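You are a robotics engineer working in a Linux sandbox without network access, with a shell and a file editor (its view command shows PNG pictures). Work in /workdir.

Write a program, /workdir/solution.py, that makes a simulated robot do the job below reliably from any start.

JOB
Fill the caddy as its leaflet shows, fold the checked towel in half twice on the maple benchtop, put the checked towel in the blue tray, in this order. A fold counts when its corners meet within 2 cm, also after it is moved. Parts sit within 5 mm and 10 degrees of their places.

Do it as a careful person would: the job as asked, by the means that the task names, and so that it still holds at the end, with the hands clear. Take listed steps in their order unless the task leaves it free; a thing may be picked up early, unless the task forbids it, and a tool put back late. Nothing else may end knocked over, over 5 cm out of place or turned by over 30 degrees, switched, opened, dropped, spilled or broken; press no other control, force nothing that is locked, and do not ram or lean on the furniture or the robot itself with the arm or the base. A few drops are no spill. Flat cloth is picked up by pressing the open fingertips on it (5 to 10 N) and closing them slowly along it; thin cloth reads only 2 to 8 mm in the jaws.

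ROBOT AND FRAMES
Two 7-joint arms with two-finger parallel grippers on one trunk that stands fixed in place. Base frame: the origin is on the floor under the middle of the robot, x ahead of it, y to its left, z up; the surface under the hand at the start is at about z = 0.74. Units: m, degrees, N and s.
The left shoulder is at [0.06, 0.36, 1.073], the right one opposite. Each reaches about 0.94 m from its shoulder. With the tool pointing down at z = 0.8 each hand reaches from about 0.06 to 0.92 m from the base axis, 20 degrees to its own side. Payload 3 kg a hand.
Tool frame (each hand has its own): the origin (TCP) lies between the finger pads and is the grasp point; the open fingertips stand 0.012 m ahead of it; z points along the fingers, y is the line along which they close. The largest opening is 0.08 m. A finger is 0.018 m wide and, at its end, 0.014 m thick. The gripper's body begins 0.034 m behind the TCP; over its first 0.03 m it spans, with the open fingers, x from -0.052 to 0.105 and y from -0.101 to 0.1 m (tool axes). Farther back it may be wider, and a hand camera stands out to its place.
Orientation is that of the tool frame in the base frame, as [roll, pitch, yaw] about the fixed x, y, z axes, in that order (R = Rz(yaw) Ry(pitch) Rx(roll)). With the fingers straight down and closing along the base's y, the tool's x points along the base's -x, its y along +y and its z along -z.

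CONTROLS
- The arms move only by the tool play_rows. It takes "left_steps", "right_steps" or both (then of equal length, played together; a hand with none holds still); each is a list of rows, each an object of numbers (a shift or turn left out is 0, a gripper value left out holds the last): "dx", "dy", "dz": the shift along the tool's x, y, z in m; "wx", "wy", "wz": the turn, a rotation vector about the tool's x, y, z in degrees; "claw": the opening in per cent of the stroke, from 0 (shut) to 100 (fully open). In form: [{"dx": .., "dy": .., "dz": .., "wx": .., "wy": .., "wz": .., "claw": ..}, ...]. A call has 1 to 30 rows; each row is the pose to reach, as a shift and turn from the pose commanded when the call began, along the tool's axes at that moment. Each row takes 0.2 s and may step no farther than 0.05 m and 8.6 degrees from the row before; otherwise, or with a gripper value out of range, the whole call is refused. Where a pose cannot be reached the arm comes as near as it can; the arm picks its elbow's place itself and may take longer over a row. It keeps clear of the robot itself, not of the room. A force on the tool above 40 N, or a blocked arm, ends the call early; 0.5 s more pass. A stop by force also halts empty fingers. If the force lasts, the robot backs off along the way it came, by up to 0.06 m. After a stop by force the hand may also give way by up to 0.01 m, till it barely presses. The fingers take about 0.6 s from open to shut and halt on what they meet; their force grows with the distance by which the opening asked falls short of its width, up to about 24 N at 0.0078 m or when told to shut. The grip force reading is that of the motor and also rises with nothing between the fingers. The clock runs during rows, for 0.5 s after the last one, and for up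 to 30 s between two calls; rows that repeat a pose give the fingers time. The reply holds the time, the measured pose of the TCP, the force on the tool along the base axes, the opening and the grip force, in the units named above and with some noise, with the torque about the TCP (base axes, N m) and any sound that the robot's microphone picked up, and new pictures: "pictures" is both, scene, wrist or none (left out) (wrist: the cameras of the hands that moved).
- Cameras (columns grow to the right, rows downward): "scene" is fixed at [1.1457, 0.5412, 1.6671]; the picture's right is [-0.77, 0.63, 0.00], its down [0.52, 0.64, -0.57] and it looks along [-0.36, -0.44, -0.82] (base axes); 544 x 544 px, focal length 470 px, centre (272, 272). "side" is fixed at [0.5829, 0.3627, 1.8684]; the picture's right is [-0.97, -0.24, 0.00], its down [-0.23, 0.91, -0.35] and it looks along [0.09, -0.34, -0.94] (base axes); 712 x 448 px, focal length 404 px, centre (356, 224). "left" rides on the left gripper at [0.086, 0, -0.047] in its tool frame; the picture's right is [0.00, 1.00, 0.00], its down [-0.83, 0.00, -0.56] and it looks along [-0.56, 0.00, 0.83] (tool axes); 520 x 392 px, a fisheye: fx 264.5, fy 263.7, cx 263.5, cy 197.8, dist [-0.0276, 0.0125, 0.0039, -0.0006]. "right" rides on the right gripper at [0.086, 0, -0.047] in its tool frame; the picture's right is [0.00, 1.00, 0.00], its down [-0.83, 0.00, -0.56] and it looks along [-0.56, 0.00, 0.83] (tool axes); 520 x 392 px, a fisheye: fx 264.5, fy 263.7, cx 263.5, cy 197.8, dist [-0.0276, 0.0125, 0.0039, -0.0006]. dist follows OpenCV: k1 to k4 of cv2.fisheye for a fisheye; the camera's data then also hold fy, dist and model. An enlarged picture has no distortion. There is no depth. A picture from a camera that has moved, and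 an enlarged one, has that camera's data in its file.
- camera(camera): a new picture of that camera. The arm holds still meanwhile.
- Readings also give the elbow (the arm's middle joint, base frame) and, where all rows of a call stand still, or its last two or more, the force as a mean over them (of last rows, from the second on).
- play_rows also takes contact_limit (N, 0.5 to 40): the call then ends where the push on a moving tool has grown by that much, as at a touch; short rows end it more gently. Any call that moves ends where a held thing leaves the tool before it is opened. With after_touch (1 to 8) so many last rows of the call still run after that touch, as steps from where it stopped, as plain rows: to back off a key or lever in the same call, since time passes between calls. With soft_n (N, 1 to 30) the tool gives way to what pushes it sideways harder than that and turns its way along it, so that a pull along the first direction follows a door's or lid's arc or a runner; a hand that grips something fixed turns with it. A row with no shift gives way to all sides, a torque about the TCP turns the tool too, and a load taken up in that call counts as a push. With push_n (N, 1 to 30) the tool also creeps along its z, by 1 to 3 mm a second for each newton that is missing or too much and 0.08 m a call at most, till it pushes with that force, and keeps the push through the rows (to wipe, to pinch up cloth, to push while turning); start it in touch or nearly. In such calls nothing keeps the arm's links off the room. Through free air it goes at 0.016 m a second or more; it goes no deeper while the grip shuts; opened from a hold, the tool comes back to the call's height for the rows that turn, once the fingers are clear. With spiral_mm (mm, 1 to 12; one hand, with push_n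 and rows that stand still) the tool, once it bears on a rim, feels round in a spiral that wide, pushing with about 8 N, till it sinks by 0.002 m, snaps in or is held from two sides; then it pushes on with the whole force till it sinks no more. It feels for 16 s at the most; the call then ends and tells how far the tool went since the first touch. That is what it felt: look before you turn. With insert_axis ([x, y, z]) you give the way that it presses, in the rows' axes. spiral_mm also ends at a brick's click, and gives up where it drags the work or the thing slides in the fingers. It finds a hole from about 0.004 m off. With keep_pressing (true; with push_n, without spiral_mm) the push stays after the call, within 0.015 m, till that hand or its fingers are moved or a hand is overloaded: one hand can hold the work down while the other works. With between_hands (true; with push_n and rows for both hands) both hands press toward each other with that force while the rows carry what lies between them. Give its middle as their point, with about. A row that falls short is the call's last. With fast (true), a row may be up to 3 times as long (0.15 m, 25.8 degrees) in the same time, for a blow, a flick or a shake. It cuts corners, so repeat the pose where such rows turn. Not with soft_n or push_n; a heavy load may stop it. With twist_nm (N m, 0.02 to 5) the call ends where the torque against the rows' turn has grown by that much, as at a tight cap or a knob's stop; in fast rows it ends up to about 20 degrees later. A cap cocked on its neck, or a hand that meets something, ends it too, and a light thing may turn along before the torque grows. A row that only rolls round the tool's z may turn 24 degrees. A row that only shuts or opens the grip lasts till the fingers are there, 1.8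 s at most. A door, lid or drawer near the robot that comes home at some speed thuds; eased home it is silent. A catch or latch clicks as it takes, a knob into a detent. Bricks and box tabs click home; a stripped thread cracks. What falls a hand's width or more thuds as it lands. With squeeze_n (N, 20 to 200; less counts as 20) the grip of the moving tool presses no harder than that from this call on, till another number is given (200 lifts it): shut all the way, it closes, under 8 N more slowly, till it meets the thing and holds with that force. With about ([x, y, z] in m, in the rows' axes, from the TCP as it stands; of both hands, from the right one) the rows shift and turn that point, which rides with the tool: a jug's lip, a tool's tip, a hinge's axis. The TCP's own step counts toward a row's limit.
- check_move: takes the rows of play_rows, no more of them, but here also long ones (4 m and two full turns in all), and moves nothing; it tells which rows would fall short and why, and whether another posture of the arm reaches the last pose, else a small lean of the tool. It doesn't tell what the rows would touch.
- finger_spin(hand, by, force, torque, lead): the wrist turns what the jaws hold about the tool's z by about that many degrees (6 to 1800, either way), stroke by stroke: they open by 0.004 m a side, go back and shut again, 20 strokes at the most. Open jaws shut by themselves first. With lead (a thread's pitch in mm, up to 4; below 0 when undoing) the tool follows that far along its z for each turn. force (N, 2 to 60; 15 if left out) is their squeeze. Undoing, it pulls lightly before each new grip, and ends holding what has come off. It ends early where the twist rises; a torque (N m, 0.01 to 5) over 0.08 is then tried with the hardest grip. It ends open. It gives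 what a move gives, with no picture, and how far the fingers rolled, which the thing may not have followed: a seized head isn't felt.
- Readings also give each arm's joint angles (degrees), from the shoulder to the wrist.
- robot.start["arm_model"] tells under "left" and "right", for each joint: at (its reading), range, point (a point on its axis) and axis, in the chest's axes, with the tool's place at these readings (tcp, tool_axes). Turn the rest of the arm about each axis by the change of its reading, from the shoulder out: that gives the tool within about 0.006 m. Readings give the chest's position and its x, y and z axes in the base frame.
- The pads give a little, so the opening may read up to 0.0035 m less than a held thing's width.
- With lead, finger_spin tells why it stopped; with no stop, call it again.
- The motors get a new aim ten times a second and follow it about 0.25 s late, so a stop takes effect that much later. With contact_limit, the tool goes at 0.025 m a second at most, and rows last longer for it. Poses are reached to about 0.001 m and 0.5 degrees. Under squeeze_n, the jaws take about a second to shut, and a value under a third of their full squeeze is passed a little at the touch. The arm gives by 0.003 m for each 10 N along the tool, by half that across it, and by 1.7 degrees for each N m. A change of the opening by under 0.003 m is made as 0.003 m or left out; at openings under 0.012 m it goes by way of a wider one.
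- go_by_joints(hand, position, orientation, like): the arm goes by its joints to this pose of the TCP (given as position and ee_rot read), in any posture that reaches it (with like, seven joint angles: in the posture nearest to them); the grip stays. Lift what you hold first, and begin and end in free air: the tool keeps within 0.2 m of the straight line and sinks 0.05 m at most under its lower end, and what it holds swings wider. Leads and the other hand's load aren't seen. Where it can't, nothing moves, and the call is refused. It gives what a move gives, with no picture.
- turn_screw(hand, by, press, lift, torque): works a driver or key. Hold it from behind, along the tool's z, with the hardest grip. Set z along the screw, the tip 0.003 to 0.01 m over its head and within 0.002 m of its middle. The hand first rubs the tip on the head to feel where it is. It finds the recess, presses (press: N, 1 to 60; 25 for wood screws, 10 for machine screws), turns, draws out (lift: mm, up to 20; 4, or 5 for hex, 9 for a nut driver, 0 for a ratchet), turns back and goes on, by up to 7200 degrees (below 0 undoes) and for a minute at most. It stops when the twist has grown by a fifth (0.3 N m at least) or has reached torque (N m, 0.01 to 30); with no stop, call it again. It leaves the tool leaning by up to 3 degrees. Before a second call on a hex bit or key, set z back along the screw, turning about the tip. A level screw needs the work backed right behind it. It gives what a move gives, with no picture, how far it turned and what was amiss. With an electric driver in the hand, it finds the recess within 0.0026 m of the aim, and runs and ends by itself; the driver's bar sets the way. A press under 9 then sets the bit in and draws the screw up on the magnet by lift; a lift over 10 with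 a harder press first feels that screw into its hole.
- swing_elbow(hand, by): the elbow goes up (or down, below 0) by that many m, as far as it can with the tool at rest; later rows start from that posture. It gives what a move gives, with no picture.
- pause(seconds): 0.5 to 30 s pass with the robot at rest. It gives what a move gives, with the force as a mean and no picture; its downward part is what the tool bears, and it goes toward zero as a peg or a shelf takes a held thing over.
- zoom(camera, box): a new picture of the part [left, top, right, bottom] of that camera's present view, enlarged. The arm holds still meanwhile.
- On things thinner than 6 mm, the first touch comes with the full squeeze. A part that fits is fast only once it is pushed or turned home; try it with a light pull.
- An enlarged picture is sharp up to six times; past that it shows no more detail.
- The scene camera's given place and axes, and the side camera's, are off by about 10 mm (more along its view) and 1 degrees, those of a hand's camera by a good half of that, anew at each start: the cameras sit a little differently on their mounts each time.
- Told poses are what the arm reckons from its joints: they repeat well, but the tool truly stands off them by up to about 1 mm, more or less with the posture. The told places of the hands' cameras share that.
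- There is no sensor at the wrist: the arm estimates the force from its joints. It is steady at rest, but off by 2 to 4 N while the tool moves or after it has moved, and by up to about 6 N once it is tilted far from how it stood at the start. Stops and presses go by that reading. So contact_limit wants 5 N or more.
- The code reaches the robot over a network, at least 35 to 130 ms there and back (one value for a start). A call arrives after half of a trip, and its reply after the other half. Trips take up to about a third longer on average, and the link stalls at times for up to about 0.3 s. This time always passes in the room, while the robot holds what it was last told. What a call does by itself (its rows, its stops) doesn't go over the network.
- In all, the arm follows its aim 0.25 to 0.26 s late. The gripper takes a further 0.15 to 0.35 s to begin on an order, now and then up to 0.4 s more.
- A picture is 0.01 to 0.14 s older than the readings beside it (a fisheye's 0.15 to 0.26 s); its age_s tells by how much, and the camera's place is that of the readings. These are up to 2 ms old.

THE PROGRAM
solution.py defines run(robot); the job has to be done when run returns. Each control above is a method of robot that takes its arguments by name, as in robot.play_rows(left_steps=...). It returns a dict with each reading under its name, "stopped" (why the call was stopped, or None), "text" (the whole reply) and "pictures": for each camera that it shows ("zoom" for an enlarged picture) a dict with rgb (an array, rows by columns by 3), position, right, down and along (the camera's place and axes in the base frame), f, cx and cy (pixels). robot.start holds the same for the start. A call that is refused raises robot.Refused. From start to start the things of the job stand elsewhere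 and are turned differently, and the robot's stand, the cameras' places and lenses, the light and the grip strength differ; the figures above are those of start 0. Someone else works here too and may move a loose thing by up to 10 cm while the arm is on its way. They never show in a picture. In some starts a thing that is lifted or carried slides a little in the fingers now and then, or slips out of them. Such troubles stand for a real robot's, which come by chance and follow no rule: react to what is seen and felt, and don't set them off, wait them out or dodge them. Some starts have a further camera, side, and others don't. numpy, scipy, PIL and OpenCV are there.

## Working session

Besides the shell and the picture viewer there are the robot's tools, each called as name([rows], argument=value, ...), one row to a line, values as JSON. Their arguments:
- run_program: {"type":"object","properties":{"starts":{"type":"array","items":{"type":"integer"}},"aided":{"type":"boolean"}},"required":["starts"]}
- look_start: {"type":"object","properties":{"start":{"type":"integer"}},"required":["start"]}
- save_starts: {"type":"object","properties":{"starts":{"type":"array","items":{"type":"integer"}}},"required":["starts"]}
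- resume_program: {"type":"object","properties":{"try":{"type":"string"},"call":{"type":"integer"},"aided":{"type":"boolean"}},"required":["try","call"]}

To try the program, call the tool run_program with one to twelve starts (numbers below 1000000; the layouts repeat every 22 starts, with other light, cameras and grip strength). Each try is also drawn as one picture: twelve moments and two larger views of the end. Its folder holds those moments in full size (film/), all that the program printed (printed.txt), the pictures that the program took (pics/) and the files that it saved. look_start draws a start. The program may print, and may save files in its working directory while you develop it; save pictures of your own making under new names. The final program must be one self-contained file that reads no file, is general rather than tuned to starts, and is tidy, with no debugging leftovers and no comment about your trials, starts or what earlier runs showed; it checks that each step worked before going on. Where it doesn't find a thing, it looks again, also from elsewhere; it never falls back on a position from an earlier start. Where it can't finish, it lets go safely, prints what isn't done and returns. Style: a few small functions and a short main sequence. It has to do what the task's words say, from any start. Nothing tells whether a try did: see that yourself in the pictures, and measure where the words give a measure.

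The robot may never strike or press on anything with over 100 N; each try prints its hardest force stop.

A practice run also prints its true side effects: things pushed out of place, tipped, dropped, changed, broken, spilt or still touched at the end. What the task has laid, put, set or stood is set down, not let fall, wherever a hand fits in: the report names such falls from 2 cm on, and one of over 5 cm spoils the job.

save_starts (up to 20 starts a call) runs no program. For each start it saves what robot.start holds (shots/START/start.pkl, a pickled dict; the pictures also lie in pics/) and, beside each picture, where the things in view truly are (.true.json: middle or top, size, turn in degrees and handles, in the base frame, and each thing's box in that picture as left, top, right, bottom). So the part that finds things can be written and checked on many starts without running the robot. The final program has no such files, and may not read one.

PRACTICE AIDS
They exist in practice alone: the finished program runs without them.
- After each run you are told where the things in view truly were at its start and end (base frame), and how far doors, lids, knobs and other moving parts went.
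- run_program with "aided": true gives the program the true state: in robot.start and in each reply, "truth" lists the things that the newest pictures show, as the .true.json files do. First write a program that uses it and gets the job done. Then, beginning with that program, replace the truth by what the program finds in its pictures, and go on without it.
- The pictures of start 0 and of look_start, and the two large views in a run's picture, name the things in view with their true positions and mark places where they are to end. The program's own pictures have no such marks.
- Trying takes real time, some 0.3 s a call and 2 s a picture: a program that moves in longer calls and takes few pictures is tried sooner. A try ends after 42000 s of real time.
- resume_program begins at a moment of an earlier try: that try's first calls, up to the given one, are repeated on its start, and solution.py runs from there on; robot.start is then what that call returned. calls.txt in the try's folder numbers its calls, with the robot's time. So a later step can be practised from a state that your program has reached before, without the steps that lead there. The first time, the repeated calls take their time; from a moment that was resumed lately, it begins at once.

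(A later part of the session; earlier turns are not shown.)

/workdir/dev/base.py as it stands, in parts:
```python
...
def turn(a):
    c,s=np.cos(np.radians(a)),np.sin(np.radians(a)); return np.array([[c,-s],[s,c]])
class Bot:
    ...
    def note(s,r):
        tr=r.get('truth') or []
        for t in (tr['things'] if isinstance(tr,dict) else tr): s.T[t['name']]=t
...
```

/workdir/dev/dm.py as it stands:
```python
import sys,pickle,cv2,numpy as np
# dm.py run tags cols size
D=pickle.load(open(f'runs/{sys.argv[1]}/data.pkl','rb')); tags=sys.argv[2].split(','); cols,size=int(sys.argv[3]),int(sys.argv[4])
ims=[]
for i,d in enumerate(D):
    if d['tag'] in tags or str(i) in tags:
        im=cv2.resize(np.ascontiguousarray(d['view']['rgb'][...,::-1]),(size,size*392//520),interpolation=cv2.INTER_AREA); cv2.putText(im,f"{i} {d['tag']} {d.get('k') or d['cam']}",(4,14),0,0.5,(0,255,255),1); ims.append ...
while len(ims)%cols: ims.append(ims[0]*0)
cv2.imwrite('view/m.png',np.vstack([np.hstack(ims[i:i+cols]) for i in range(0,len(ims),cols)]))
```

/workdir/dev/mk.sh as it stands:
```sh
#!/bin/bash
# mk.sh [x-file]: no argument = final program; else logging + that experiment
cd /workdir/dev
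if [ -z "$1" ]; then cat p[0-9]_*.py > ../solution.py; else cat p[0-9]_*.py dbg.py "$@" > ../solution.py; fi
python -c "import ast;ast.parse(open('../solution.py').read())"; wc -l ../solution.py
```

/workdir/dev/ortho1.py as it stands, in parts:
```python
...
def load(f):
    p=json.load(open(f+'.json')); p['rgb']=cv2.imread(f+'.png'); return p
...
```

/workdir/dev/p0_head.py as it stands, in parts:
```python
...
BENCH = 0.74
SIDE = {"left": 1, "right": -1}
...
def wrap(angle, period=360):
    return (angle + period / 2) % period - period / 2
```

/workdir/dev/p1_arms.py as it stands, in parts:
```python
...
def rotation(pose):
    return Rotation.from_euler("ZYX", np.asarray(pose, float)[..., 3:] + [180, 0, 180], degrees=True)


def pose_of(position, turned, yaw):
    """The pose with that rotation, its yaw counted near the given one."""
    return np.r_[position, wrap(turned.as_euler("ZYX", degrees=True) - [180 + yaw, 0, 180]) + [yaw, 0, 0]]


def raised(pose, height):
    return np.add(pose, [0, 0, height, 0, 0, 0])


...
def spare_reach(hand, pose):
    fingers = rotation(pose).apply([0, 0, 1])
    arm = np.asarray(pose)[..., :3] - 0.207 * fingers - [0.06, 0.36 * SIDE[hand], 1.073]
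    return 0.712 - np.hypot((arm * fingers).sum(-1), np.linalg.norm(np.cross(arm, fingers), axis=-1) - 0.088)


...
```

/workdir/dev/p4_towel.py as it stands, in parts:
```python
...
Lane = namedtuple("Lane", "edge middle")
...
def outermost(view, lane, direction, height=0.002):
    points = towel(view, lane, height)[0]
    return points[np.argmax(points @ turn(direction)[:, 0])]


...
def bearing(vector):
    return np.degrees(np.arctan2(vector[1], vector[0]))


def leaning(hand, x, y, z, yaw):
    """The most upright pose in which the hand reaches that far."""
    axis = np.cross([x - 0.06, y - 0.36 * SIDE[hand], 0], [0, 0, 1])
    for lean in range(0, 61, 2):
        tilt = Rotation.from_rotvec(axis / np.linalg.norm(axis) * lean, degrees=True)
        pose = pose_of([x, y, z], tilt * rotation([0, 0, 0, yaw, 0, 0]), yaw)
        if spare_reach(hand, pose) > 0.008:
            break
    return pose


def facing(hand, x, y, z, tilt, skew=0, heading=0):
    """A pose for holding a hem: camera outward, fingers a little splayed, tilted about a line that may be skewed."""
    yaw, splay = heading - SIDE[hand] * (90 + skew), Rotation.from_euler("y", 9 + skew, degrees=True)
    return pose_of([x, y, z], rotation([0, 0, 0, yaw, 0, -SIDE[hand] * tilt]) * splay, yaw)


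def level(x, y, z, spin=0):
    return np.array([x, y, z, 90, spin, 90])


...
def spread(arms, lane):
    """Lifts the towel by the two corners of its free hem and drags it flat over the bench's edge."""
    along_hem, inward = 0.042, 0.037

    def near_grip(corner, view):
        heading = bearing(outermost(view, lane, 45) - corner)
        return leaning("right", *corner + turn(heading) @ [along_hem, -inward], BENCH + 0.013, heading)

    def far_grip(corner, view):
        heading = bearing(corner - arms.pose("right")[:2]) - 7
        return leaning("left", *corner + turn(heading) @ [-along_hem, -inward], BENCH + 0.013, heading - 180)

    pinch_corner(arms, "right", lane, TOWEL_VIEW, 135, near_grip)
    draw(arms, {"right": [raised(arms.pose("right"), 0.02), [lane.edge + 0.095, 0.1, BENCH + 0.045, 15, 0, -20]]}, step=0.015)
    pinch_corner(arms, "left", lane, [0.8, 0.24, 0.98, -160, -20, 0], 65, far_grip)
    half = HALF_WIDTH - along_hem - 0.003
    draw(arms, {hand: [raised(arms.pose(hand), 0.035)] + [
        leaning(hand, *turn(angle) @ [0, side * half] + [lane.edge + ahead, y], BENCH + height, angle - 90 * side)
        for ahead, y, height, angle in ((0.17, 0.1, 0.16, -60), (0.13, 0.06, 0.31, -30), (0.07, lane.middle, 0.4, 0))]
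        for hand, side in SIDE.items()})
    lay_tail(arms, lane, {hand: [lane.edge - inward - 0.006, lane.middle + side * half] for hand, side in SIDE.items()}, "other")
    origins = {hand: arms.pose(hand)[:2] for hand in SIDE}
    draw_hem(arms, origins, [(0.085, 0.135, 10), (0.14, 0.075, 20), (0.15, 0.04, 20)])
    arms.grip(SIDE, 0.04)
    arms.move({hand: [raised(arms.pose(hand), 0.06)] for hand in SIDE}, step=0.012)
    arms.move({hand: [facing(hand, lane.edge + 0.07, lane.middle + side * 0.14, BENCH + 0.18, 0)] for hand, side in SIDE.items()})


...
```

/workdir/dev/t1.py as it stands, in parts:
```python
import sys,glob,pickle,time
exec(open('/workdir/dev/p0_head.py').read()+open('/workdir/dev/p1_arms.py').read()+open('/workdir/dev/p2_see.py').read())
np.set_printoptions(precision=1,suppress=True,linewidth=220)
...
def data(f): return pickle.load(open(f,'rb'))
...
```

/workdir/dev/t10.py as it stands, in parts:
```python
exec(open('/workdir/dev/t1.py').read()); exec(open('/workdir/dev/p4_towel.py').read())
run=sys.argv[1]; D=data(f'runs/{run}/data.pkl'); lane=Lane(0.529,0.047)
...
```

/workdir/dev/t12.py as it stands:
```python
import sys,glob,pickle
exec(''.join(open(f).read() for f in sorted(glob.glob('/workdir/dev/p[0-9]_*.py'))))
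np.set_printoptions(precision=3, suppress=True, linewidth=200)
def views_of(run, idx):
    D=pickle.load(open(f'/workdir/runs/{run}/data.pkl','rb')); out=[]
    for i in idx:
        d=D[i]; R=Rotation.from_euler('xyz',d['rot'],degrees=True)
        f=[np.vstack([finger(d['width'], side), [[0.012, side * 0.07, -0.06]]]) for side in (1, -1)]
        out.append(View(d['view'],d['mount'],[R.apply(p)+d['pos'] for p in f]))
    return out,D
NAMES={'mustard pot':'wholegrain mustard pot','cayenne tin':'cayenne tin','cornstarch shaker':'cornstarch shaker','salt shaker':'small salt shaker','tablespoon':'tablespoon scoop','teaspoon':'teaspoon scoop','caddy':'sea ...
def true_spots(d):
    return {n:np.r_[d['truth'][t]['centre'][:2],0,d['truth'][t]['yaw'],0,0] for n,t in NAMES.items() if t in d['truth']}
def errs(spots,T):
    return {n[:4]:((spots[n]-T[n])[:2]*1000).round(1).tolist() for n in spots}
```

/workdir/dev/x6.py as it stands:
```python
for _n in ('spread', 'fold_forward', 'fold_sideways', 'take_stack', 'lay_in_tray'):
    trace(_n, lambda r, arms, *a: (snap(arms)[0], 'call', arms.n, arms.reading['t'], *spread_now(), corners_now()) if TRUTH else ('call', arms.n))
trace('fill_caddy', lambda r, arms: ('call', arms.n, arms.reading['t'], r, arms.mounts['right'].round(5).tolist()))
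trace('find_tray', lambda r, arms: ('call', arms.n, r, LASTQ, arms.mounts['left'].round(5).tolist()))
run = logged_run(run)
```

```bash
cd /workdir; nproc; sed -n '/find_tray call/,$p' runs/066_start151/note.txt | cut -c1-230 | head -40; echo; sed -n '/find_tray call/,/spread/p' runs/060_start120/note.txt | cut -c1-230 | head -24; python dev/dm.py 066_start151 pinch_corner 4 390
```

```text
2
   find_tray call 115 [  0.732   0.391   0.    152.644   0.      0.   ] 0.98 [-0.00217, -0.00424, -0.00129, -0.00916, -0.00818, 0.00143]
117 look 36 right ['free_lane', 'run']
   free_lane [0.529 0.049]
119 look 37 right ['pinch_corner', 'spread']
   outermost [590. 209.] [[588, 210, 744], [809, 107, 763], [916, -110, 741], [900, 207, 741]]
   outermost [900. 163.] [[588, 210, 744], [809, 107, 763], [916, -110, 741], [900, 207, 741]]
121 look 38 right ['pinch_corner', 'spread']
   outermost [590. 210.] [[588, 210, 744], [809, 107, 763], [916, -110, 741], [900, 207, 741]]
   outermost [900. 163.] [[588, 210, 744], [809, 107, 763], [916, -110, 741], [900, 207, 741]]
123 246.8 ['pinch', 'pinch_corner'] stopped in row 5 (right hand): the force on the tool changed by as much as was asked; the commanded pose now l 
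124 251.8 ['pinch', 'pinch_corner']  
   pinch True [ 0.626  0.167  0.753 -8.621  0.     0.   ] 0.0023
   draw 255.4 0.0799 0.0023
128 look 39 left ['pinch_corner', 'spread']
   outermost [855. 236.] [[612, 137, 791], [806, 113, 755], [916, -110, 741], [854, 239, 741]]
130 look 40 left ['pinch_corner', 'spread']
   outermost [855. 237.] [[612, 137, 791], [806, 114, 755], [916, -110, 741], [854, 239, 741]]
132 266.8 ['pinch', 'pinch_corner'] stopped in row 5 (left hand): the force on the tool changed by as much as was asked; the commanded pose now li 
133 271.0 ['pinch', 'pinch_corner']  
   pinch False [   0.831    0.186    0.753 -156.251   -3.22    -2.375] 0.0
136 look 41 left ['pinch_corner', 'spread']
   outermost [860. 223.] [[611, 137, 791], [806, 112, 757], [916, -110, 741], [858, 226, 741]]
138 look 42 left ['pinch_corner', 'spread']
   outermost [860. 225.] [[612, 137, 791], [806, 112, 757], [916, -110, 741], [858, 227, 741]]
140 280.4 ['pinch', 'pinch_corner'] stopped in row 5 (left hand): the force on the tool changed by as much as was asked; the commanded pose now li 
141 284.2 ['pinch', 'pinch_corner']  
   pinch False [   0.834    0.175    0.753 -159.054   -3.304   -2.256] 0.0
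144 look 43 left ['pinch_corner', 'spread']
   outermost [864. 214.] [[611, 137, 791], [806, 111, 758], [916, -110, 741], [862, 217, 741]]
146 look 44 left ['pinch_corner', 'spread']
   outermost [864. 215.] [[612, 137, 791], [806, 111, 758], [916, -110, 741], [862, 217, 741]]
148 293.5 ['pinch', 'pinch_corner'] stopped in row 5 (left hand): the force on the tool changed by as much as was asked; the commanded pose now li 
149 297.5 ['pinch', 'pinch_corner']  
   pinch False [   0.836    0.167    0.753 -161.217   -5.05    -3.245] 0.0
152 look 45 left ['pinch_corner', 'spread']
   outermost [866. 208.] [[612, 138, 791], [805, 109, 759], [916, -110, 741], [864, 211, 741]]
154 look 46 left ['pinch_corner', 'spread']
   outermost [866. 210.] [[612, 137, 791], [805, 109, 759], [916, -110, 741], [864, 211, 741]]
156 306.7 ['pinch', 'pinch_corner'] stopped in row 5 (left hand): the force on the tool changed by as much as was asked; the commanded pose now li 
157 310.7 ['pinch', 'pinch_corner']  

   find_tray call 113 [0.713 0.406 0.    2.215 0.    0.   ] 0.97 [-0.00366, 0.00159, -0.00244, -0.00352, -0.00669, -0.00312]
115 look 36 right ['free_lane', 'run']
   free_lane [0.529 0.036]
117 look 37 right ['pinch_corner', 'spread']
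```

View /workdir/view/m.png

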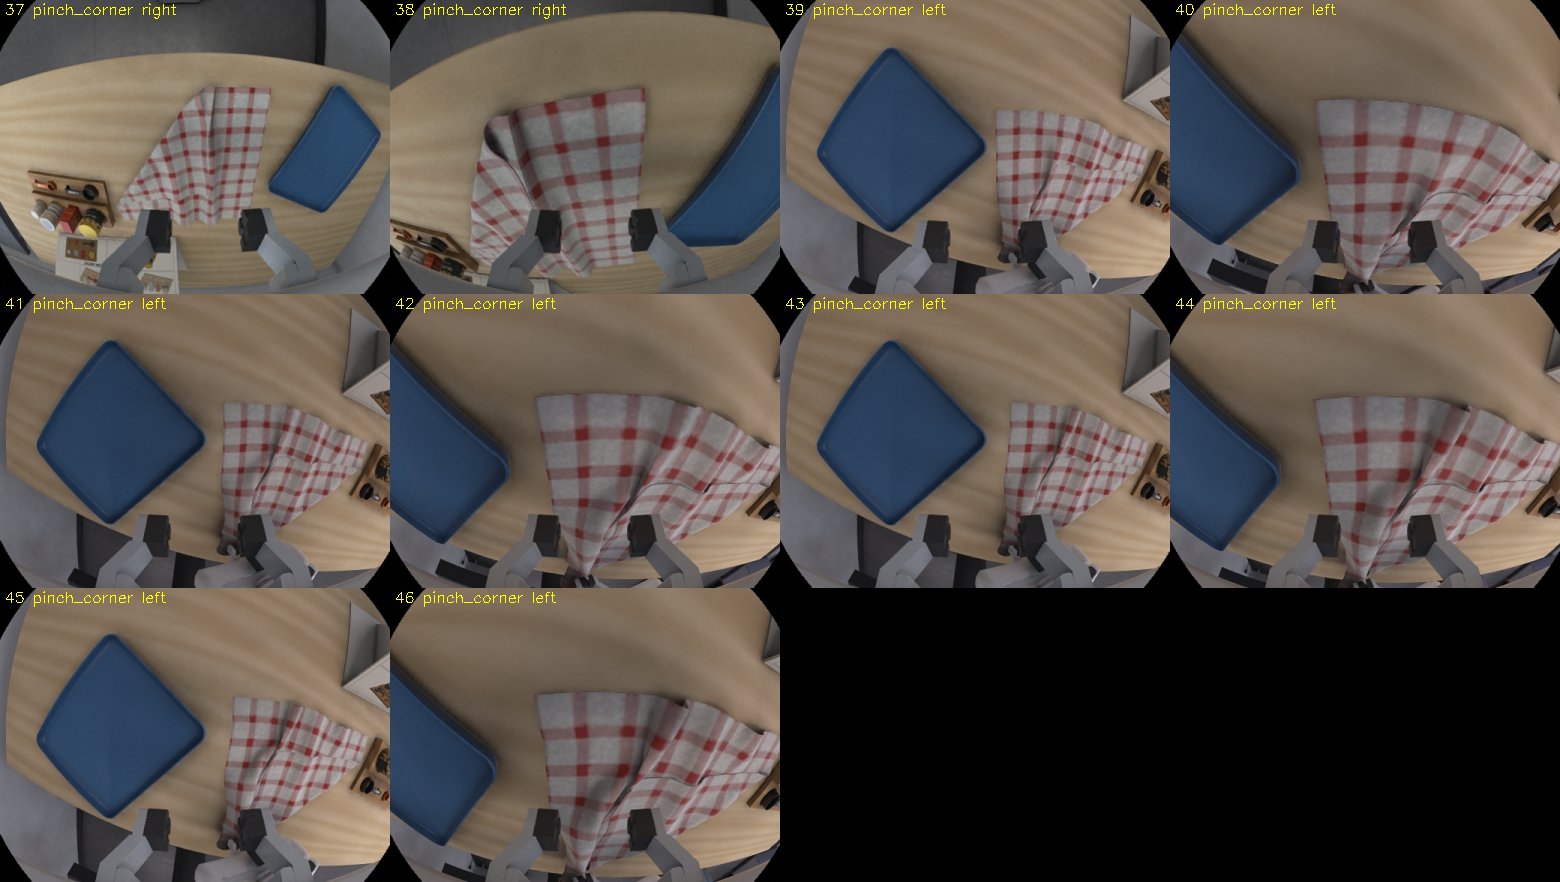

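```bash
cd /workdir; grep -H -E "^   pinch (True|False)" runs/0[45]*/note.txt runs/06[01]*/note.txt | cut -c6-120; grep -A14 'look 38' runs/060_start120/note.txt | cut -c1-150; cat runs/061_start114/printed.txt; grep -n "def spare_reach" -A4 runs/060_start120/solution.py; grep -n "lane.edge + 0.0[0-9]*, 0.1" runs/060_start120/solution.py runs/061_start114/solution.py runs/051_start1/solution.py
```

```text
046_start2/note.txt:   pinch True [ 0.631  0.175  0.753 -0.677  0.     0.   ] 0.0022
046_start2/note.txt:   pinch True [   0.822    0.195    0.753 -154.415    0.       0.   ] 0.0014
047_start2/note.txt:   pinch True [ 0.63   0.171  0.753 -1.128  0.     0.   ] 0.0014
047_start2/note.txt:   pinch True [   0.822    0.191    0.753 -154.066    0.       0.   ] 0.0019
048_start2/note.txt:   pinch True [   0.674   -0.087    0.756 -180.       0.       0.   ] 0.0022
049_start2/note.txt:   pinch True [   0.687   -0.089    0.756 -180.       0.       5.   ] 0.0019
050_start2/note.txt:   pinch True [   0.687   -0.088    0.756 -180.       0.       5.   ] 0.0019
051_start1/note.txt:   pinch True [ 0.63   0.17   0.753 -1.215  0.     0.   ] 0.0018
051_start1/note.txt:   pinch True [   0.824    0.188    0.753 -154.96     0.       0.   ] 0.0014
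051_start1/note.txt:   pinch True [   0.69    -0.092    0.756 -180.       0.       5.   ] 0.002
060_start114/note.txt:   pinch True [ 0.625  0.166  0.753 -9.191  0.     0.   ] 0.0022
060_start120/note.txt:   pinch True [ 0.631  0.171  0.753 -0.852  0.     0.   ] 0.0022
060_start120/note.txt:   pinch True [   0.819    0.193    0.753 -153.322    0.       0.   ] 0.0022
060_start120/note.txt:   pinch True [   0.69    -0.11     0.756 -180.       0.       5.   ] 0.0019
119 look 38 right ['pinch_corner', 'spread']
   outermost [590. 209.] [[588, 210, 744], [809, 107, 763], [916, -110, 741], [900, 207, 741]]
   outermost [859. 205.] [[588, 210, 744], [809, 107, 763], [916, -110, 741], [900, 207, 741]]
121 243.5 ['pinch', 'pinch_corner'] stopped in row 5 (right hand): the force on the tool changed by as much as was asked; the commanded pose now l 
122 247.4 ['pinch', 'pinch_corner']  
   pinch True [ 0.631  0.171  0.753 -0.852  0.     0.   ] 0.0022
   draw 250.6 0.08 0.0022
126 look 39 left ['pinch_corner', 'spread']
   outermost [839. 244.] [[598, 127, 785], [802, 120, 755], [916, -113, 741], [837, 245, 741]]
128 look 40 left ['pinch_corner', 'spread']
   outermost [840. 245.] [[598, 127, 785], [802, 120, 755], [916, -113, 741], [837, 245, 741]]
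130 262.3 ['pinch', 'pinch_corner'] stopped in row 5 (left hand): the force on the tool changed by as much as was asked; the commanded pose now li 
131 266.5 ['pinch', 'pinch_corner']  
   pinch True [   0.819    0.193    0.753 -153.322    0.       0.   ] 0.0022
   draw 273.2 0.0019 0.0022
{'left_position': [0.832, 0.1747, 0.7751], 'left_ee_rot': [177.5, -3.5, 21.2], 'left_joint angles': [-15.5, 89.2, 71.0, 50.8, -78.5, 71.8, -124.9], 'left_elbow': [0.386, 0.3691, 1.0511], 'right_position': [0.6246, 0.1004, 0.7858], 'right_ee_rot': [-179.8, 0.3, -165.5], 'right_joint angles': [24.7, 55.6, 19.2, 79.0, -21.5, 48.8, 35.8], 'right_elbow': [0.3261, -0.208, 1.187], 'chest position': [-0.0001, 0.0001, 1.0729]}
t: 288.0
left_position: [0.832, 0.1747, 0.7751]
left_ee_rot: [177.5, -3.5, 21.2]
left_contact_force: [0.2, -0.5, -0.8]
left_torque: [0.01, -0.02, 0.01]
left_gripper_width: 0.0361
left_grip_force: 0.0
left_joint angles: [-15.5, 89.2, 71.0, 50.8, -78.5, 71.8, -124.9]
left_elbow: [0.386, 0.3691, 1.0511]
left hand out of reach, approached as far as the arm can: row 3 (row 3: the arm would meet the other arm; short by 0.01 m and 0.0 degrees)
right_position: [0.6246, 0.1004, 0.7858]
right_ee_rot: [-179.8, 0.3, -165.5]
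right_contact_force: [-2.5, -1.2, 0.1]
right_torque: [0.0, -0.35, -0.03]
right_gripper_width: 0.0022
right_grip_force: 42.1
right_joint angles: [24.7, 55.6, 19.2, 79.0, -21.5, 48.8, 
Traceback (most recent call last):
  File "solution.py", line 984, in run
    pickle.dump(LOG, open('data.pkl', 'wb')); print('real', round(time.time() - T0), 'sim', ARMS.reading['t'])
                                                                                            ^^^^
NameError: name 'ARMS' is not defined. Did you mean: 'Arms'?
52:def spare_reach(hand, pose):
53-    fingers = rotation(pose).apply([0, 0, 1])
54-    arm = np.asarray(pose)[..., :3] - 0.207 * fingers - [0.06, 0.36 * SIDE[hand], 1.073]
55-    return 0.712 - np.hypot((arm * fingers).sum(-1), np.linalg.norm(np.cross(arm, fingers), axis=-1) - 0.088)
56-
runs/060_start120/solution.py:762:    draw(arms, {"right": [raised(arms.pose("right"), 0.02), [lane.edge + 0.095, 0.1, BENCH + 0.045, 15, 0, 0]]}, step=0.015)
runs/061_start114/solution.py:783:    draw(arms, {"right": [raised(arms.pose("right"), 0.02), [lane.edge + 0.095, 0.1, BENCH + 0.045, 15, 0, 0]]}, step=0.015)
runs/051_start1/solution.py:723:    draw(arms, {"right": [raised(arms.pose("right"), 0.02), [lane.edge + 0.095, 0.1, BENCH + 0.045, 15, 0, 0]]}, step=0.015)
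```

```bash
cd /workdir
python - <<'E'
s=open('dev/p4_towel.py').read()
old=s[s.index('def leaning('):s.index('def facing(')]
new='''def pinching(hand, place, yaw):
    """The most upright pose in which the hand reaches that place on the bench with both fingertips level."""
    poses = np.array([[*place, BENCH + 0.013, yaw, pitch, 0] for pitch in sorted(range(-40, 41, 2), key=abs)])
    return poses[np.argmax(np.minimum(spare_reach(hand, poses), 0.006))]


'''
s=s.replace(old,new)
s=s.replace('''bearing(outermost(view, lane, 45) - corner)
        return leaning("right", *corner + turn(heading) @ [along_hem, -inward], BENCH + 0.013, heading)''','''bearing(outermost(view, lane, 72) - corner)
        return pinching("right", corner + turn(heading) @ [along_hem, -inward], heading)''')
s=s.replace('''leaning("left", *corner + turn(heading) @ [-along_hem, -inward], BENCH + 0.013, heading - 180)''','''pinching("left", corner + turn(heading) @ [-along_hem, -inward], heading - 180)''')
s=s.replace('''leaning(hand, *turn(angle) @ [0, side * half] + [lane.edge + ahead, y], BENCH + height, angle - 90 * side)''','''[*turn(angle) @ [0, side * half] + [lane.edge + ahead, y], BENCH + height, angle - 90 * side, 0, 0]''')
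old=s[s.index('    yaw, splay = heading'):s.index('def level(')]
new='''    yaw = heading - SIDE[hand] * (90 + skew)
    turned = rotation([0, 0, 0, yaw, 0, -SIDE[hand] * tilt]) * Rotation.from_euler("y", 9 + skew, degrees=True)
    return np.r_[x, y, z, wrap(turned.as_euler("ZYX", degrees=True) - [180 + yaw, 0, 180]) + [yaw, 0, 0]]


'''
s=s.replace(old,new)
open('dev/p4_towel.py','w').write(s)
s=open('dev/p1_arms.py').read()
s=s.replace(s[s.index('def pose_of'):s.index('def raised(')],'')
open('dev/p1_arms.py','w').write(s)
E
python - <<'E'
exec(open('/workdir/dev/t12.py').read())
for h,s in SIDE.items():
  for ahead, y, height, angle in ((0.17, 0.1, 0.16, -60), (0.13, 0.06, 0.31, -30), (0.07, 0.08, 0.4, 0),(0.07, 0.01, 0.4, 0)):
    print(h, round(spare_reach(h,[*turn(angle) @ [0, s * .112] + [.53 + ahead, y], BENCH + height, angle - 90 * s, 0, 0]),3),end='; ')
print([pinching('left',[x,0.185],-156)[4] for x in (0.82,0.83,0.84,0.85,0.87)])
for r in ('114','131','147','151'):
    (v,),D=views_of('066_start'+r,[next(i for i,d in enumerate(pickle.load(open(f'runs/066_start{r}/data.pkl','rb'))) if d['tag']=='pinch_corner')]); print(outermost(v,Lane(0.529,0),72))
E
grep -n -B3 -A22 '!! confirm' runs/066_start147/note.txt | cut -c1-200; grep -h '^   confirm' runs/066*/note.txt | awk '{print $2,($3+0>0?$3:$4)}' | sort | awk '{a[$1]=a[$1]" "$2} END{for(k in a)print k,a[k]}'
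```

```text
left 0.034; left 0.086; left 0.161; left 0.14; right 0.122; right 0.137; right 0.103; right 0.133; [np.float64(0.0), np.float64(-2.0), np.float64(-6.0), np.float64(-10.0), np.float64(-20.0)]
[0.839 0.204]
[0.836 0.204]
[0.864 0.205]
[0.832 0.203]
13-13 look 4 right ['confirm', 'pick_up']
14-   confirm mustard pot 0.94 [-0.7  0.7  0.   0. ] err [-0.1, 0.7, 0.0] 0.0 0
15-15 look 5 right ['confirm', 'pick_up']
16:   !! confirm the mustard pot is not where it should be
17-19 look 6 right ['overlook', 'survey']
18-21 look 7 right ['overlook', 'survey']
19-23 look 8 right ['overlook', 'survey']
20-25 look 9 right ['overlook', 'survey']
21-   locate caddy True [  0.838  -0.264   0.    274.067   0.      0.   ] 0.67 err [2.2, 0.2, 0.0] 0.1 0
22-   locate caddy True [  0.838  -0.264   0.    274.07    0.      0.   ] 0.67 err [2.2, 0.2, 0.0] 0.1 0
23-   locate mustard pot True [ 0.725 -0.37   0.     0.     0.     0.   ] 0.87 err [0.1, 0.0, 0.0] 0.0 0
24-   locate cayenne tin True [ 0.702 -0.064  0.    94.156  0.     0.   ] 0.8 err [1.9, 2.0, 0.0] -0.8 0
25-   locate cornstarch shaker True [ 0.793 -0.467  0.     0.     0.     0.   ] 0.81 err [-0.1, -0.2, 0.0] 0.0 0
26-   locate salt shaker True [ 0.682 -0.204  0.     0.     0.     0.   ] 0.93 err [1.2, 0.8, 0.0] 0.0 0
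27-   locate tablespoon True [  0.623  -0.3     0.    280.843   0.      0.   ] 0.82 err [0.4, 1.1, 0.0] -0.2 0
28-   locate teaspoon True [  0.588  -0.066   0.    248.204   0.      0.   ] 0.59 err [1.8, 3.0, 0.0] 0.2 0
29-   plan_move mustard pot [ 0.725 -0.37   0.799  0.    15.     0.   ] [ 0.862 -0.172  0.805  4.07  15.     0.   ]
30-28 look 10 right ['confirm', 'pick_up']
31-   confirm mustard pot 0.91 [-0.2  1.   0.   0. ] err [-0.0, 1.0, 0.0] 0.0 0
32-30 look 11 right ['confirm', 'pick_up']
33-   confirm mustard pot 0.89 [ 0.8 -0.1  0.   0. ] err [0.8, 0.9, 0.0] 0.0 0
34-   lower 0.1 0.069
35-35 look 12 right ['confirm', 'move_part']
36-   confirm caddy 0.74 [-2.3  1.2  0.   0.1] err [-0.0, 1.5, 0.0] 0.2 0
37-37 103.2 ['lower', 'insert'] stopped in row 8 (right hand): the force on the tool changed by as much as was asked; the commanded pose now l 
38-   lower 4.1 0.0528
mustard  0.85 0.85 0.89 0.89 0.89 0.91 0.92 0.94 0.94 0.94 0.96 0.98 0.98
cayenne  0.86 0.86 0.91 0.98 0.98 0.99 0.99 0.99 0.99 0.99 1.0 1.0
tablespoon  0.62 0.72 0.77 0.78 0.81 0.81 0.81 0.82 0.86 0.88 0.91 0.93
cornstarch  0.74 0.79 0.8 0.8 0.85 0.85 0.86 0.86 0.88 0.88 0.89 0.93
teaspoon  0.7 0.73 0.76 0.79 0.82 0.82 0.84 0.85 0.85 0.88 0.88 0.9
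caddy  0.48 0.49 0.5 0.5 0.56 0.59 0.6 0.68 0.7 0.7 0.7 0.72 0.73 0.73 0.74 0.74 0.74 0.76 0.79 0.88 0.88 0.89 0.9 0.92
salt  0.81 0.81 0.87 0.88 0.89 0.89 0.91 0.92 0.92 0.92 0.96 0.99
```

```bash
cd /workdir; dev/mk.sh x6.py; cat > dev/sum2.sh <<'E'
#!/bin/bash
cd /workdir; for d in runs/$1_*; do echo "== $(basename $d) $(cat $d/printed.txt | tr '\n' ' ' | cut -c1-400)"; awk '/^   lower/{printf "%s ",$2} END{print ""}' $d/note.txt; grep -E '!!|False|spiral|left the tool' $d/note.txt | cut -c1-160; echo "tail looks: $(grep -c 'look.*left.*lay_tail' $d/note.txt)"; grep -E "^   (fold_forward|fold_sideways|lay_in_tray) " $d/note.txt | sed 's/pairs//' | cut -c4-170; done
E
chmod +x dev/sum2.sh
```

```text
1020 ../solution.py
```

run_program(starts=[114,131,147,151,3,139], aided=true)

```text
start 114: the program ran to its end; ended at 323 s after 152 calls; force stops 0; side effects: none; picture: runs/067_start114/film.png
truly, at the start (base frame, m): seasoning caddy middle [0.836, -0.271, 0.753], turned -96.0 degrees; wholegrain mustard pot middle [0.702, -0.275, 0.778], turned -77.0 degrees; cayenne tin middle [0.716, -0.082, 0.779], turned -62.0 degrees; cornstarch shaker middle [0.694, -0.387, 0.783], turned -89.0 degrees; small salt shaker middle [0.63, -0.093, 0.774], turned -111.0 degrees; tablespoon scoop middle [0.604, -0.325, 0.75], turned -93.0 degrees; teaspoon scoop middle [0.629, -0.172, 0.748], turned -95.0 degrees; checked towel middle [0.767, 0.066, 0.745], its own corners [[0.588, 0.21, 0.744], [0.809, 0.107, 0.763], [0.916, -0.11, 0.741], [0.9, 0.207, 0.741]], 65% lying open; maple benchtop top [0.93, 0.0, 0.74], turned -90.0 degrees; linen tray top [0.745, 0.35, 0.744], turned -94.0 degrees; blue tray middle [0.745, 0.35, 0.75], turned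 -94.0 degrees
truly, at the end (base frame, m): seasoning caddy middle [0.835, -0.27, 0.753], turned -96.0 degrees; wholegrain mustard pot middle [0.875, -0.183, 0.784], turned -92.0 degrees; cayenne tin middle [0.868, -0.248, 0.785], turned 85.0 degrees; cornstarch shaker middle [0.861, -0.308, 0.789], turned -84.0 degrees; small salt shaker middle [0.854, -0.373, 0.78], turned -106.0 degrees; tablespoon scoop middle [0.803, -0.203, 0.756], turned -96.0 degrees; teaspoon scoop middle [0.79, -0.328, 0.754], turned -95.0 degrees; checked towel middle [0.636, 0.055, 0.741], its own corners [[0.697, -0.121, 0.741], [0.525, -0.094, 0.678], [0.519, 0.22, 0.692], [0.674, 0.193, 0.742]], 59% lying open; maple benchtop top [0.93, 0.0, 0.74], turned -90.0 degrees; linen tray top [0.745, 0.35, 0.744], turned -94.0 degrees; blue tray middle [0.745, 0.35, 0.75], turned -94.0 degrees
Stopped: the towel was not seen. Not done: fold the towel twice, put the towel in the tray.
real 522 sim 322.8

start 131: the program ran to its end; ended at 469 s after 220 calls; force stops 0; side effects: none; picture: runs/067_start131/film.png
truly, at the start (base frame, m): seasoning caddy middle [0.855, -0.286, 0.753], turned -109.0 degrees; wholegrain mustard pot middle [0.699, -0.292, 0.778], turned -82.0 degrees; cayenne tin middle [0.721, -0.097, 0.779], turned -70.0 degrees; cornstarch shaker middle [0.67, -0.397, 0.783], turned -105.0 degrees; small salt shaker middle [0.631, -0.078, 0.774], turned -85.0 degrees; tablespoon scoop middle [0.594, -0.344, 0.75], turned -107.0 degrees; teaspoon scoop middle [0.64, -0.155, 0.748], turned -91.0 degrees; checked towel middle [0.767, 0.066, 0.745], its own corners [[0.588, 0.21, 0.744], [0.809, 0.107, 0.763], [0.916, -0.11, 0.741], [0.9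, 0.207, 0.741]], 65% lying open; maple benchtop top [0.93, 0.0, 0.74], turned -90.0 degrees; linen tray top [0.832, 0.353, 0.744], turned -80.0 degrees; blue tray middle [0.832, 0.353, 0.75], turned -80.0 degrees
truly, at the end (base frame, m): seasoning caddy middle [0.855, -0.286, 0.753], turned -109.0 degrees; wholegrain mustard pot middle [0.914, -0.21, 0.784], turned -90.0 degrees; cayenne tin middle [0.892, -0.271, 0.785], turned 72.0 degrees; cornstarch shaker middle [0.873, -0.329, 0.789], turned -103.0 degrees; small salt shaker middle [0.851, -0.39, 0.78], turned -83.0 degrees; tablespoon scoop middle [0.839, -0.212, 0.756], turned -108.0 degrees; teaspoon scoop middle [0.798, -0.332, 0.754], turned -108.0 degrees; checked towel middle [0.822, 0.357, 0.748], its own corners [[0.714, 0.414, 0.749], [0.72, 0.412, 0.748], [0.722, 0.415, 0.747], [0.725, 0.409, 0.745]], 26% lying open; maple benchtop top [0.93, 0.0, 0.74], turned -90.0 degrees; linen tray top [0.831, 0.352, 0.744], turned -80.0 degrees; blue tray middle [0.831, 0.352, 0.75], turned -80.0 degrees
real 882 sim 468.6

start 147: the program ran to its end; ended at 397 s after 186 calls; force stops 0; side effects: none; picture: runs/067_start147/film.png
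truly, at the start (base frame, m): seasoning caddy middle [0.836, -0.264, 0.753], turned -86.0 degrees; wholegrain mustard pot middle [0.709, -0.299, 0.778], turned -79.0 degrees; cayenne tin middle [0.7, -0.066, 0.779], turned -85.0 degrees; cornstarch shaker middle [0.793, -0.467, 0.783], turned -64.0 degrees; small salt shaker middle [0.681, -0.205, 0.774], turned -93.0 degrees; tablespoon scoop middle [0.623, -0.301, 0.75], turned -79.0 degrees; teaspoon scoop middle [0.586, -0.069, 0.748], turned -112.0 degrees; checked towel middle [0.767, 0.066, 0.745], its own corners [[0.588, 0.21, 0.744], [0.809, 0.107, 0.763], [0.916, -0.11, 0.741], [0.9, 0.207, 0.741]], 65% lying open; maple benchtop top [0.93, 0.0, 0.74], turned -90.0 degrees; linen tray top [0.839, 0.357, 0.744], turned -95.0 degrees
truly, at the end (base frame, m): seasoning caddy middle [0.835, -0.264, 0.753], turned -86.0 degrees; wholegrain mustard pot middle [0.859, -0.172, 0.784], turned -78.0 degrees; cayenne tin middle [0.864, -0.237, 0.785], turned 93.0 degrees; cornstarch shaker middle [0.867, -0.297, 0.789], turned -61.0 degrees; small salt shaker middle [0.873, -0.361, 0.78], turned -89.0 degrees; tablespoon scoop middle [0.792, -0.203, 0.756], turned -86.0 degrees; teaspoon scoop middle [0.801, -0.329, 0.754], turned -86.0 degrees; checked towel middle [0.69, 0.057, 0.741], its own corners [[0.809, -0.103, 0.751], [0.514, -0.102, 0.735], [0.51, 0.213, 0.736], [0.783, 0.201, 0.743]], 86% lying open; maple benchtop top [0.93, 0.0, 0.74], turned -90.0 degrees; linen tray top [0.839, 0.357, 0.744], turned -95.0 degrees
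Looking again: stopped in row 6 (right hand): the held thing left the tool; the commanded pose is now the measured one.
Stopped: go_by_joints was refused: it found no way there; nothing moved. Not done: fold the towel twice, put the towel in the tray.
real 568 sim 396.6

start 151: the program ran to its end; ended at 476 s after 227 calls; force stops 0; side effects: none; picture: runs/067_start151/film.png
truly, at the start (base frame, m): seasoning caddy middle [0.85, -0.266, 0.753], turned -93.0 degrees; wholegrain mustard pot middle [0.712, -0.295, 0.778], turned -80.0 degrees; cayenne tin middle [0.715, -0.047, 0.779], turned -79.0 degrees; cornstarch shaker middle [0.774, -0.456, 0.783], turned -119.0 degrees; small salt shaker middle [0.722, -0.211, 0.774], turned -109.0 degrees; tablespoon scoop middle [0.595, -0.321, 0.75], turned -104.0 degrees; teaspoon scoop middle [0.583, -0.145, 0.748], turned -92.0 degrees; checked towel middle [0.767, 0.066, 0.745], its own corners [[0.588, 0.21, 0.744], [0.809, 0.107, 0.763], [0.916, -0.11, 0.741], [0.9, 0.207, 0.741]], 65% lying open; maple benchtop top [0.93, 0.0, 0.74], turned -90.0 degrees; linen tray top [0.731, 0.391, 0.744], turned -117.0 degrees; blue tray middle [0.731, 0.391, 0.75], turned -117.0 degrees
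truly, at the end (base frame, m): seasoning caddy middle [0.85, -0.266, 0.753], turned -93.0 degrees; wholegrain mustard pot middle [0.885, -0.178, 0.784], turned -84.0 degrees; cayenne tin middle [0.882, -0.242, 0.785], turned 86.0 degrees; cornstarch shaker middle [0.877, -0.302, 0.789], turned -96.0 degrees; small salt shaker middle [0.873, -0.366, 0.78], turned -112.0 degrees; tablespoon scoop middle [0.813, -0.2, 0.756], turned -94.0 degrees; teaspoon scoop middle [0.807, -0.326, 0.754], turned -93.0 degrees; checked towel middle [0.729, 0.395, 0.748], its own corners [[0.68, 0.503, 0.749], [0.682, 0.498, 0.748], [0.679, 0.504, 0.746], [0.678, 0.498, 0.745]], 27% lying open; maple benchtop top [0.93, 0.0, 0.74], turned -90.0 degrees; linen tray top [0.731, 0.391, 0.744], turned -117.0 degrees; blue tray middle [0.731, 0.391, 0.75], turned -117.0 degrees
Looking again: the cornstarch shaker is not where it should be.
real 817 sim 476.3

start 3: the program ran to its end; ended at 327 s after 156 calls; force stops 0; side effects: none; picture: runs/067_start3/film.png
truly, at the start (base frame, m): seasoning caddy middle [0.837, -0.319, 0.753], turned -80.0 degrees; wholegrain mustard pot middle [0.697, -0.28, 0.778], turned -114.0 degrees; cayenne tin middle [0.709, -0.11, 0.779], turned -46.0 degrees; cornstarch shaker middle [0.671, -0.402, 0.783], turned -80.0 degrees; small salt shaker middle [0.681, -0.201, 0.774], turned -84.0 degrees; tablespoon scoop middle [0.606, -0.319, 0.75], turned -92.0 degrees; teaspoon scoop middle [0.603, -0.184, 0.748], turned -118.0 degrees; checked towel middle [0.767, 0.066, 0.745], its own corners [[0.588, 0.21, 0.744], [0.809, 0.107, 0.763], [0.916, -0.11, 0.741], [0.9, 0.207, 0.741]], 65% lying open; maple benchtop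 top [0.93, 0.0, 0.74], turned -90.0 degrees; linen tray top [0.817, 0.377, 0.744], turned -87.0 degrees; blue tray middle [0.817, 0.377, 0.75], turned -87.0 degrees
truly, at the end (base frame, m): seasoning caddy middle [0.837, -0.32, 0.753], turned -80.0 degrees; wholegrain mustard pot middle [0.852, -0.226, 0.784], turned -124.0 degrees; cayenne tin middle [0.862, -0.289, 0.785], turned 101.0 degrees; cornstarch shaker middle [0.874, -0.351, 0.789], turned -79.0 degrees; small salt shaker middle [0.885, -0.413, 0.78], turned -84.0 degrees; tablespoon scoop middle [0.788, -0.264, 0.756], turned -80.0 degrees; teaspoon scoop middle [0.81, -0.389, 0.754], turned -79.0 degrees; checked towel middle [0.646, 0.033, 0.74], its own corners [[0.717, -0.121, 0.741], [0.504, -0.066, 0.711], [0.522, 0.161, 0.675], [0.683, 0.17, 0.743]], 59% lying open; maple benchtop top [0.93, 0.0, 0.74], turned -90.0 degrees; linen tray top [0.817, 0.377, 0.744], turned -87.0 degrees; blue tray middle [0.817, 0.377, 0.75], turned -87.0 degrees
Stopped: the towel does not reach the bench's edge. Not done: fold the towel twice, put the towel in the tray.
real 507 sim 327.1

start 139: the program ran to its end; ended at 487 s after 242 calls; force stops 0; side effects: none; picture: runs/067_start139/film.png
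truly, at the start (base frame, m): seasoning caddy middle [0.837, -0.329, 0.753], turned -87.0 degrees; wholegrain mustard pot middle [0.716, -0.292, 0.778], turned -95.0 degrees; cayenne tin middle [0.696, -0.19, 0.779], turned -79.0 degrees; cornstarch shaker middle [0.683, -0.403, 0.783], turned -62.0 degrees; small salt shaker middle [0.812, -0.119, 0.774], turned -103.0 degrees; tablespoon scoop middle [0.609, -0.322, 0.75], turned -99.0 degrees; teaspoon scoop middle [0.662, -0.043, 0.748], turned -107.0 degrees; checked towel middle [0.767, 0.067, 0.745], its own corners [[0.588, 0.21, 0.744], [0.809, 0.107, 0.763], [0.916, -0.11, 0.741], [0.9, 0.208, 0.741]], 65% lying open; maple benchtop top [0.93, 0.0, 0.74], turned -90.0 degrees; linen tray top [0.757, 0.423, 0.744], turned -62.0 degrees; blue tray middle [0.757, 0.423, 0.75], turned -62.0 degrees
truly, at the end (base frame, m): seasoning caddy middle [0.837, -0.329, 0.753], turned -87.0 degrees; wholegrain mustard pot middle [0.862, -0.237, 0.784], turned -92.0 degrees; cayenne tin middle [0.865, -0.302, 0.785], turned 94.0 degrees; cornstarch shaker middle [0.87, -0.363, 0.789], turned -59.0 degrees; small salt shaker middle [0.872, -0.428, 0.78], turned -110.0 degrees; tablespoon scoop middle [0.795, -0.267, 0.756], turned -87.0 degrees; teaspoon scoop middle [0.801, -0.394, 0.754], turned -88.0 degrees; checked towel middle [0.681, 0.402, 0.76], its own corners [[0.681, 0.489, 0.757], [0.681, 0.483, 0.757], [0.666, 0.477, 0.762], [0.674, 0.464, 0.769]], 14% lying open; maple benchtop top [0.93, 0.0, 0.74], turned -90.0 degrees; linen tray top [0.757, 0.423, 0.744], turned -62.0 degrees; blue tray middle [0.757, 0.423, 0.75], turned -62.0 degrees
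Stopped: the tray was not seen. Not done: put the towel in the tray.
real 911 sim 486.6
```

```bash
cd /workdir; dev/sum2.sh 067
```

```text
== 067_start114 Stopped: the towel was not seen. Not done: fold the towel twice, put the towel in the tray. real 522 sim 322.8 
0.3 5.4 0.9 4.7 -0.4 4.8 0.1 5.2 0.1 4.9 0.2 5.9 
   !! front_corner the towel was not seen
   !! spread the towel was not seen
tail looks: 3
== 067_start131 real 882 sim 468.6 
-0.2 4.8 0.1 5.7 -0.2 5.1 0.5 5.7 0.3 5.8 0.6 7.1 
   pinch False [   0.829    0.189    0.753 -155.285   -2.       0.   ] 0.0
tail looks: 6
fold_forward 58 call 179 375.3  [8, 8, 313, 313, 318, 308] top 0.758 [[505, -117, 741], [511, -112, 741], [506, 201, 741], [511, 196, 741]]
fold_sideways 64 call 205 434.9  [8, 7, 14, 9, 10, 9] top 0.765 [[496, 197, 741], [503, 193, 741], [505, 201, 741], [510, 196, 741]]
lay_in_tray 68 call 219 465.7  [6, 7, 13, 4, 8, 7] top 0.764 [[714, 414, 749], [720, 412, 748], [722, 415, 747], [725, 409, 745]]
== 067_start139 Stopped: the tray was not seen. Not done: put the towel in the tray. real 911 sim 486.6 
0.5 5.3 -0.3 4.5 0.0 5.0 0.4 5.6 0.1 9.0 0.4 9.1 
   pinch False [   0.824    0.189    0.753 -154.354    0.       0.   ] 0.0
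   pinch False [   0.823    0.185    0.753 -155.339    0.       0.   ] 0.0
   !! lay_in_tray the tray was not seen
tail looks: 7
fold_forward 62 call 192 389.3  [10, 10, 314, 314, 317, 311] top 0.757 [[503, -124, 741], [513, -121, 741], [498, 193, 741], [508, 190, 741]]
fold_sideways 68 call 218 448.0  [9, 11, 15, 9, 7, 9] top 0.766 [[493, 190, 741], [501, 186, 741], [497, 192, 741], [508, 189, 741]]
== 067_start147 Looking again: stopped in row 6 (right hand): the held thing left the tool; the commanded pose is now the measured one. Stopped: go_by_joints was refused: it found no way there; nothing moved. Not done: fold the towel twice, put the towel in the tray. real 568 sim 396.6 
0.1 -0.2 4.9 -0.3 5.0 0.3 5.1 -0.3 4.6 -0.1 8.8 0.3 6.5 
18 56.3 ['carry', 'move_part'] stopped in row 6 (right hand): the held thing left the tool; the commanded pose is now the measured one 
   pinch False [   0.831    0.188    0.753 -155.673   -2.       0.   ] 0.0
   !! fold_forward go_by_joints was refused: it found no way there; nothing moved
tail looks: 3
== 067_start151 Looking again: the cornstarch shaker is not where it should be. real 817 sim 476.3 
-0.1 4.6 0.5 4.7 0.2 4.8 -0.4 4.8 -0.1 5.0 0.3 6.5 
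   !! confirm the cornstarch shaker is not where it should be
   pinch False [   0.823    0.19     0.753 -154.265    0.       0.   ] 0.0
tail looks: 3
fold_forward 58 call 186 378.1  [7, 9, 313, 314, 319, 308] top 0.757 [[507, -110, 741], [511, -105, 741], [504, 209, 741], [510, 203, 741]]
fold_sideways 64 call 212 438.2  [6, 9, 11, 7, 5, 6] top 0.765 [[502, 209, 741], [506, 205, 741], [503, 210, 741], [509, 203, 741]]
lay_in_tray 68 call 226 473.0  [5, 6, 7, 7, 3, 5] top 0.766 [[680, 503, 749], [682, 498, 748], [679, 504, 746], [678, 498, 745]]
== 067_start3 Stopped: the towel does not reach the bench's edge. Not done: fold the towel twice, put the towel in the tray. real 507 sim 327.1 
-0.2 5.2 0.4 5.2 -0.2 5.0 -0.1 5.1 -0.6 6.7 0.5 6.9 
   pinch False [   0.825    0.191    0.753 -154.123    0.       0.   ] 0.0
140 288.4 ['pinch', 'pinch_corner'] stopped in row 12 (left hand): the held thing left the tool; the commanded pose is now the measured one 
   !! front_corner the towel does not reach the bench's edge
   !! spread the towel does not reach the bench's edge
tail looks: 2
```

```bash
cd /workdir
for s in 114 3; do sed -n '/free_lane \[/,$p' runs/067_start$s/note.txt | grep -v "outermost" | cut -c1-150; echo; done; python dev/dm.py 067_start114 lay_tail 3 400; cp view/m.png view/a.png; python dev/dm.py 067_start3 lay_tail 3 400; python -c "
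import cv2,numpy as np;cv2.imwrite('view/m.png',np.vstack([cv2.imread('view/a.png'),cv2.imread('view/m.png')]))"
```

```text
   free_lane [0.529 0.045]
118 look 37 right ['pinch_corner', 'spread']
120 look 38 right ['pinch_corner', 'spread']
122 242.7 ['pinch', 'pinch_corner'] stopped in row 6 (right hand): the force on the tool changed by as much as was asked; the commanded pose now l 
123 248.6 ['pinch', 'pinch_corner']  
   pinch True [ 0.629  0.171  0.753 -1.38   0.     0.   ] 0.0015
   draw 252.6 0.0801 0.0013
127 look 39 left ['pinch_corner', 'spread']
129 look 40 left ['pinch_corner', 'spread']
131 264.4 ['pinch', 'pinch_corner'] stopped in row 6 (left hand): the force on the tool changed by as much as was asked; the commanded pose now li 
132 268.8 ['pinch', 'pinch_corner']  
   pinch True [   0.825    0.176    0.753 -158.019   -2.       0.   ] 0.0022
   draw 276.4 0.0022 0.0013
   draw 281.4 0.0022 0.0013
   draw 287.9 0.0022 0.0013
137 look 41 left ['lay_tail', 'spread']
   front_corner [520.4 234.3] [[634, -109, 852], [494, -79, 741], [522, 235, 741], [612, 192, 872]]
138 look 42 right ['lay_tail', 'spread']
   front_corner [493.6 -79.9] [[633, -109, 852], [494, -79, 741], [522, 235, 741], [612, 192, 872]]
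   draw 293.6 0.0022 0.0013
   draw 299.3 0.0022 0.0013
141 look 43 left ['lay_tail', 'spread']
   front_corner [534.9 228.4] [[629, -100, 847], [454, -74, 741], [499, 234, 741], [594, 192, 873]]
142 look 44 right ['lay_tail', 'spread']
   front_corner [491.1 -80. ] [[628, -100, 847], [454, -74, 741], [499, 234, 741], [594, 192, 873]]
   draw 304.6 0.0022 0.0013
   draw 309.9 0.0022 0.0013
145 look 45 left ['lay_tail', 'spread']
   !! front_corner the towel was not seen
   !! spread the towel was not seen

   free_lane [0.53  0.037]
118 look 37 right ['pinch_corner', 'spread']
120 look 38 right ['pinch_corner', 'spread']
122 249.3 ['pinch', 'pinch_corner'] stopped in row 5 (right hand): the force on the tool changed by as much as was asked; the commanded pose now l 
123 253.3 ['pinch', 'pinch_corner']  
   pinch True [ 0.631  0.169  0.753 -1.235  0.     0.   ] 0.0016
   draw 256.6 0.0799 0.0016
127 look 39 left ['pinch_corner', 'spread']
129 look 40 left ['pinch_corner', 'spread']
131 268.0 ['pinch', 'pinch_corner'] stopped in row 5 (left hand): the force on the tool changed by as much as was asked; the commanded pose now li 
132 273.7 ['pinch', 'pinch_corner']  
   pinch False [   0.825    0.191    0.753 -154.123    0.       0.   ] 0.0
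135 look 41 left ['pinch_corner', 'spread']
137 look 42 left ['pinch_corner', 'spread']
139 282.9 ['pinch', 'pinch_corner'] stopped in row 6 (left hand): the force on the tool changed by as much as was asked; the commanded pose now li 
140 288.4 ['pinch', 'pinch_corner'] stopped in row 12 (left hand): the held thing left the tool; the commanded pose is now the measured one 
   pinch True [   0.824    0.185    0.753 -155.394    0.       0.   ] 0.0024
   draw 295.1 0.0022 0.0016
   draw 299.5 0.0022 0.0016
   draw 305.3 0.0022 0.0016
145 look 43 left ['lay_tail', 'spread']
   front_corner [503.7 150.2] [[651, -115, 852], [539, -77, 746], [499, 150, 741], [616, 165, 855]]
146 look 44 right ['lay_tail', 'spread']
   front_corner [541.1 -96.4] [[652, -115, 852], [539, -77, 746], [499, 150, 741], [616, 165, 855]]
   draw 310.6 0.0022 0.0016
   draw 316.0 0.0022 0.0016
149 look 45 left ['lay_tail', 'spread']
   !! front_corner the towel does not reach the bench's edge
   !! spread the towel does not reach the bench's edge
```

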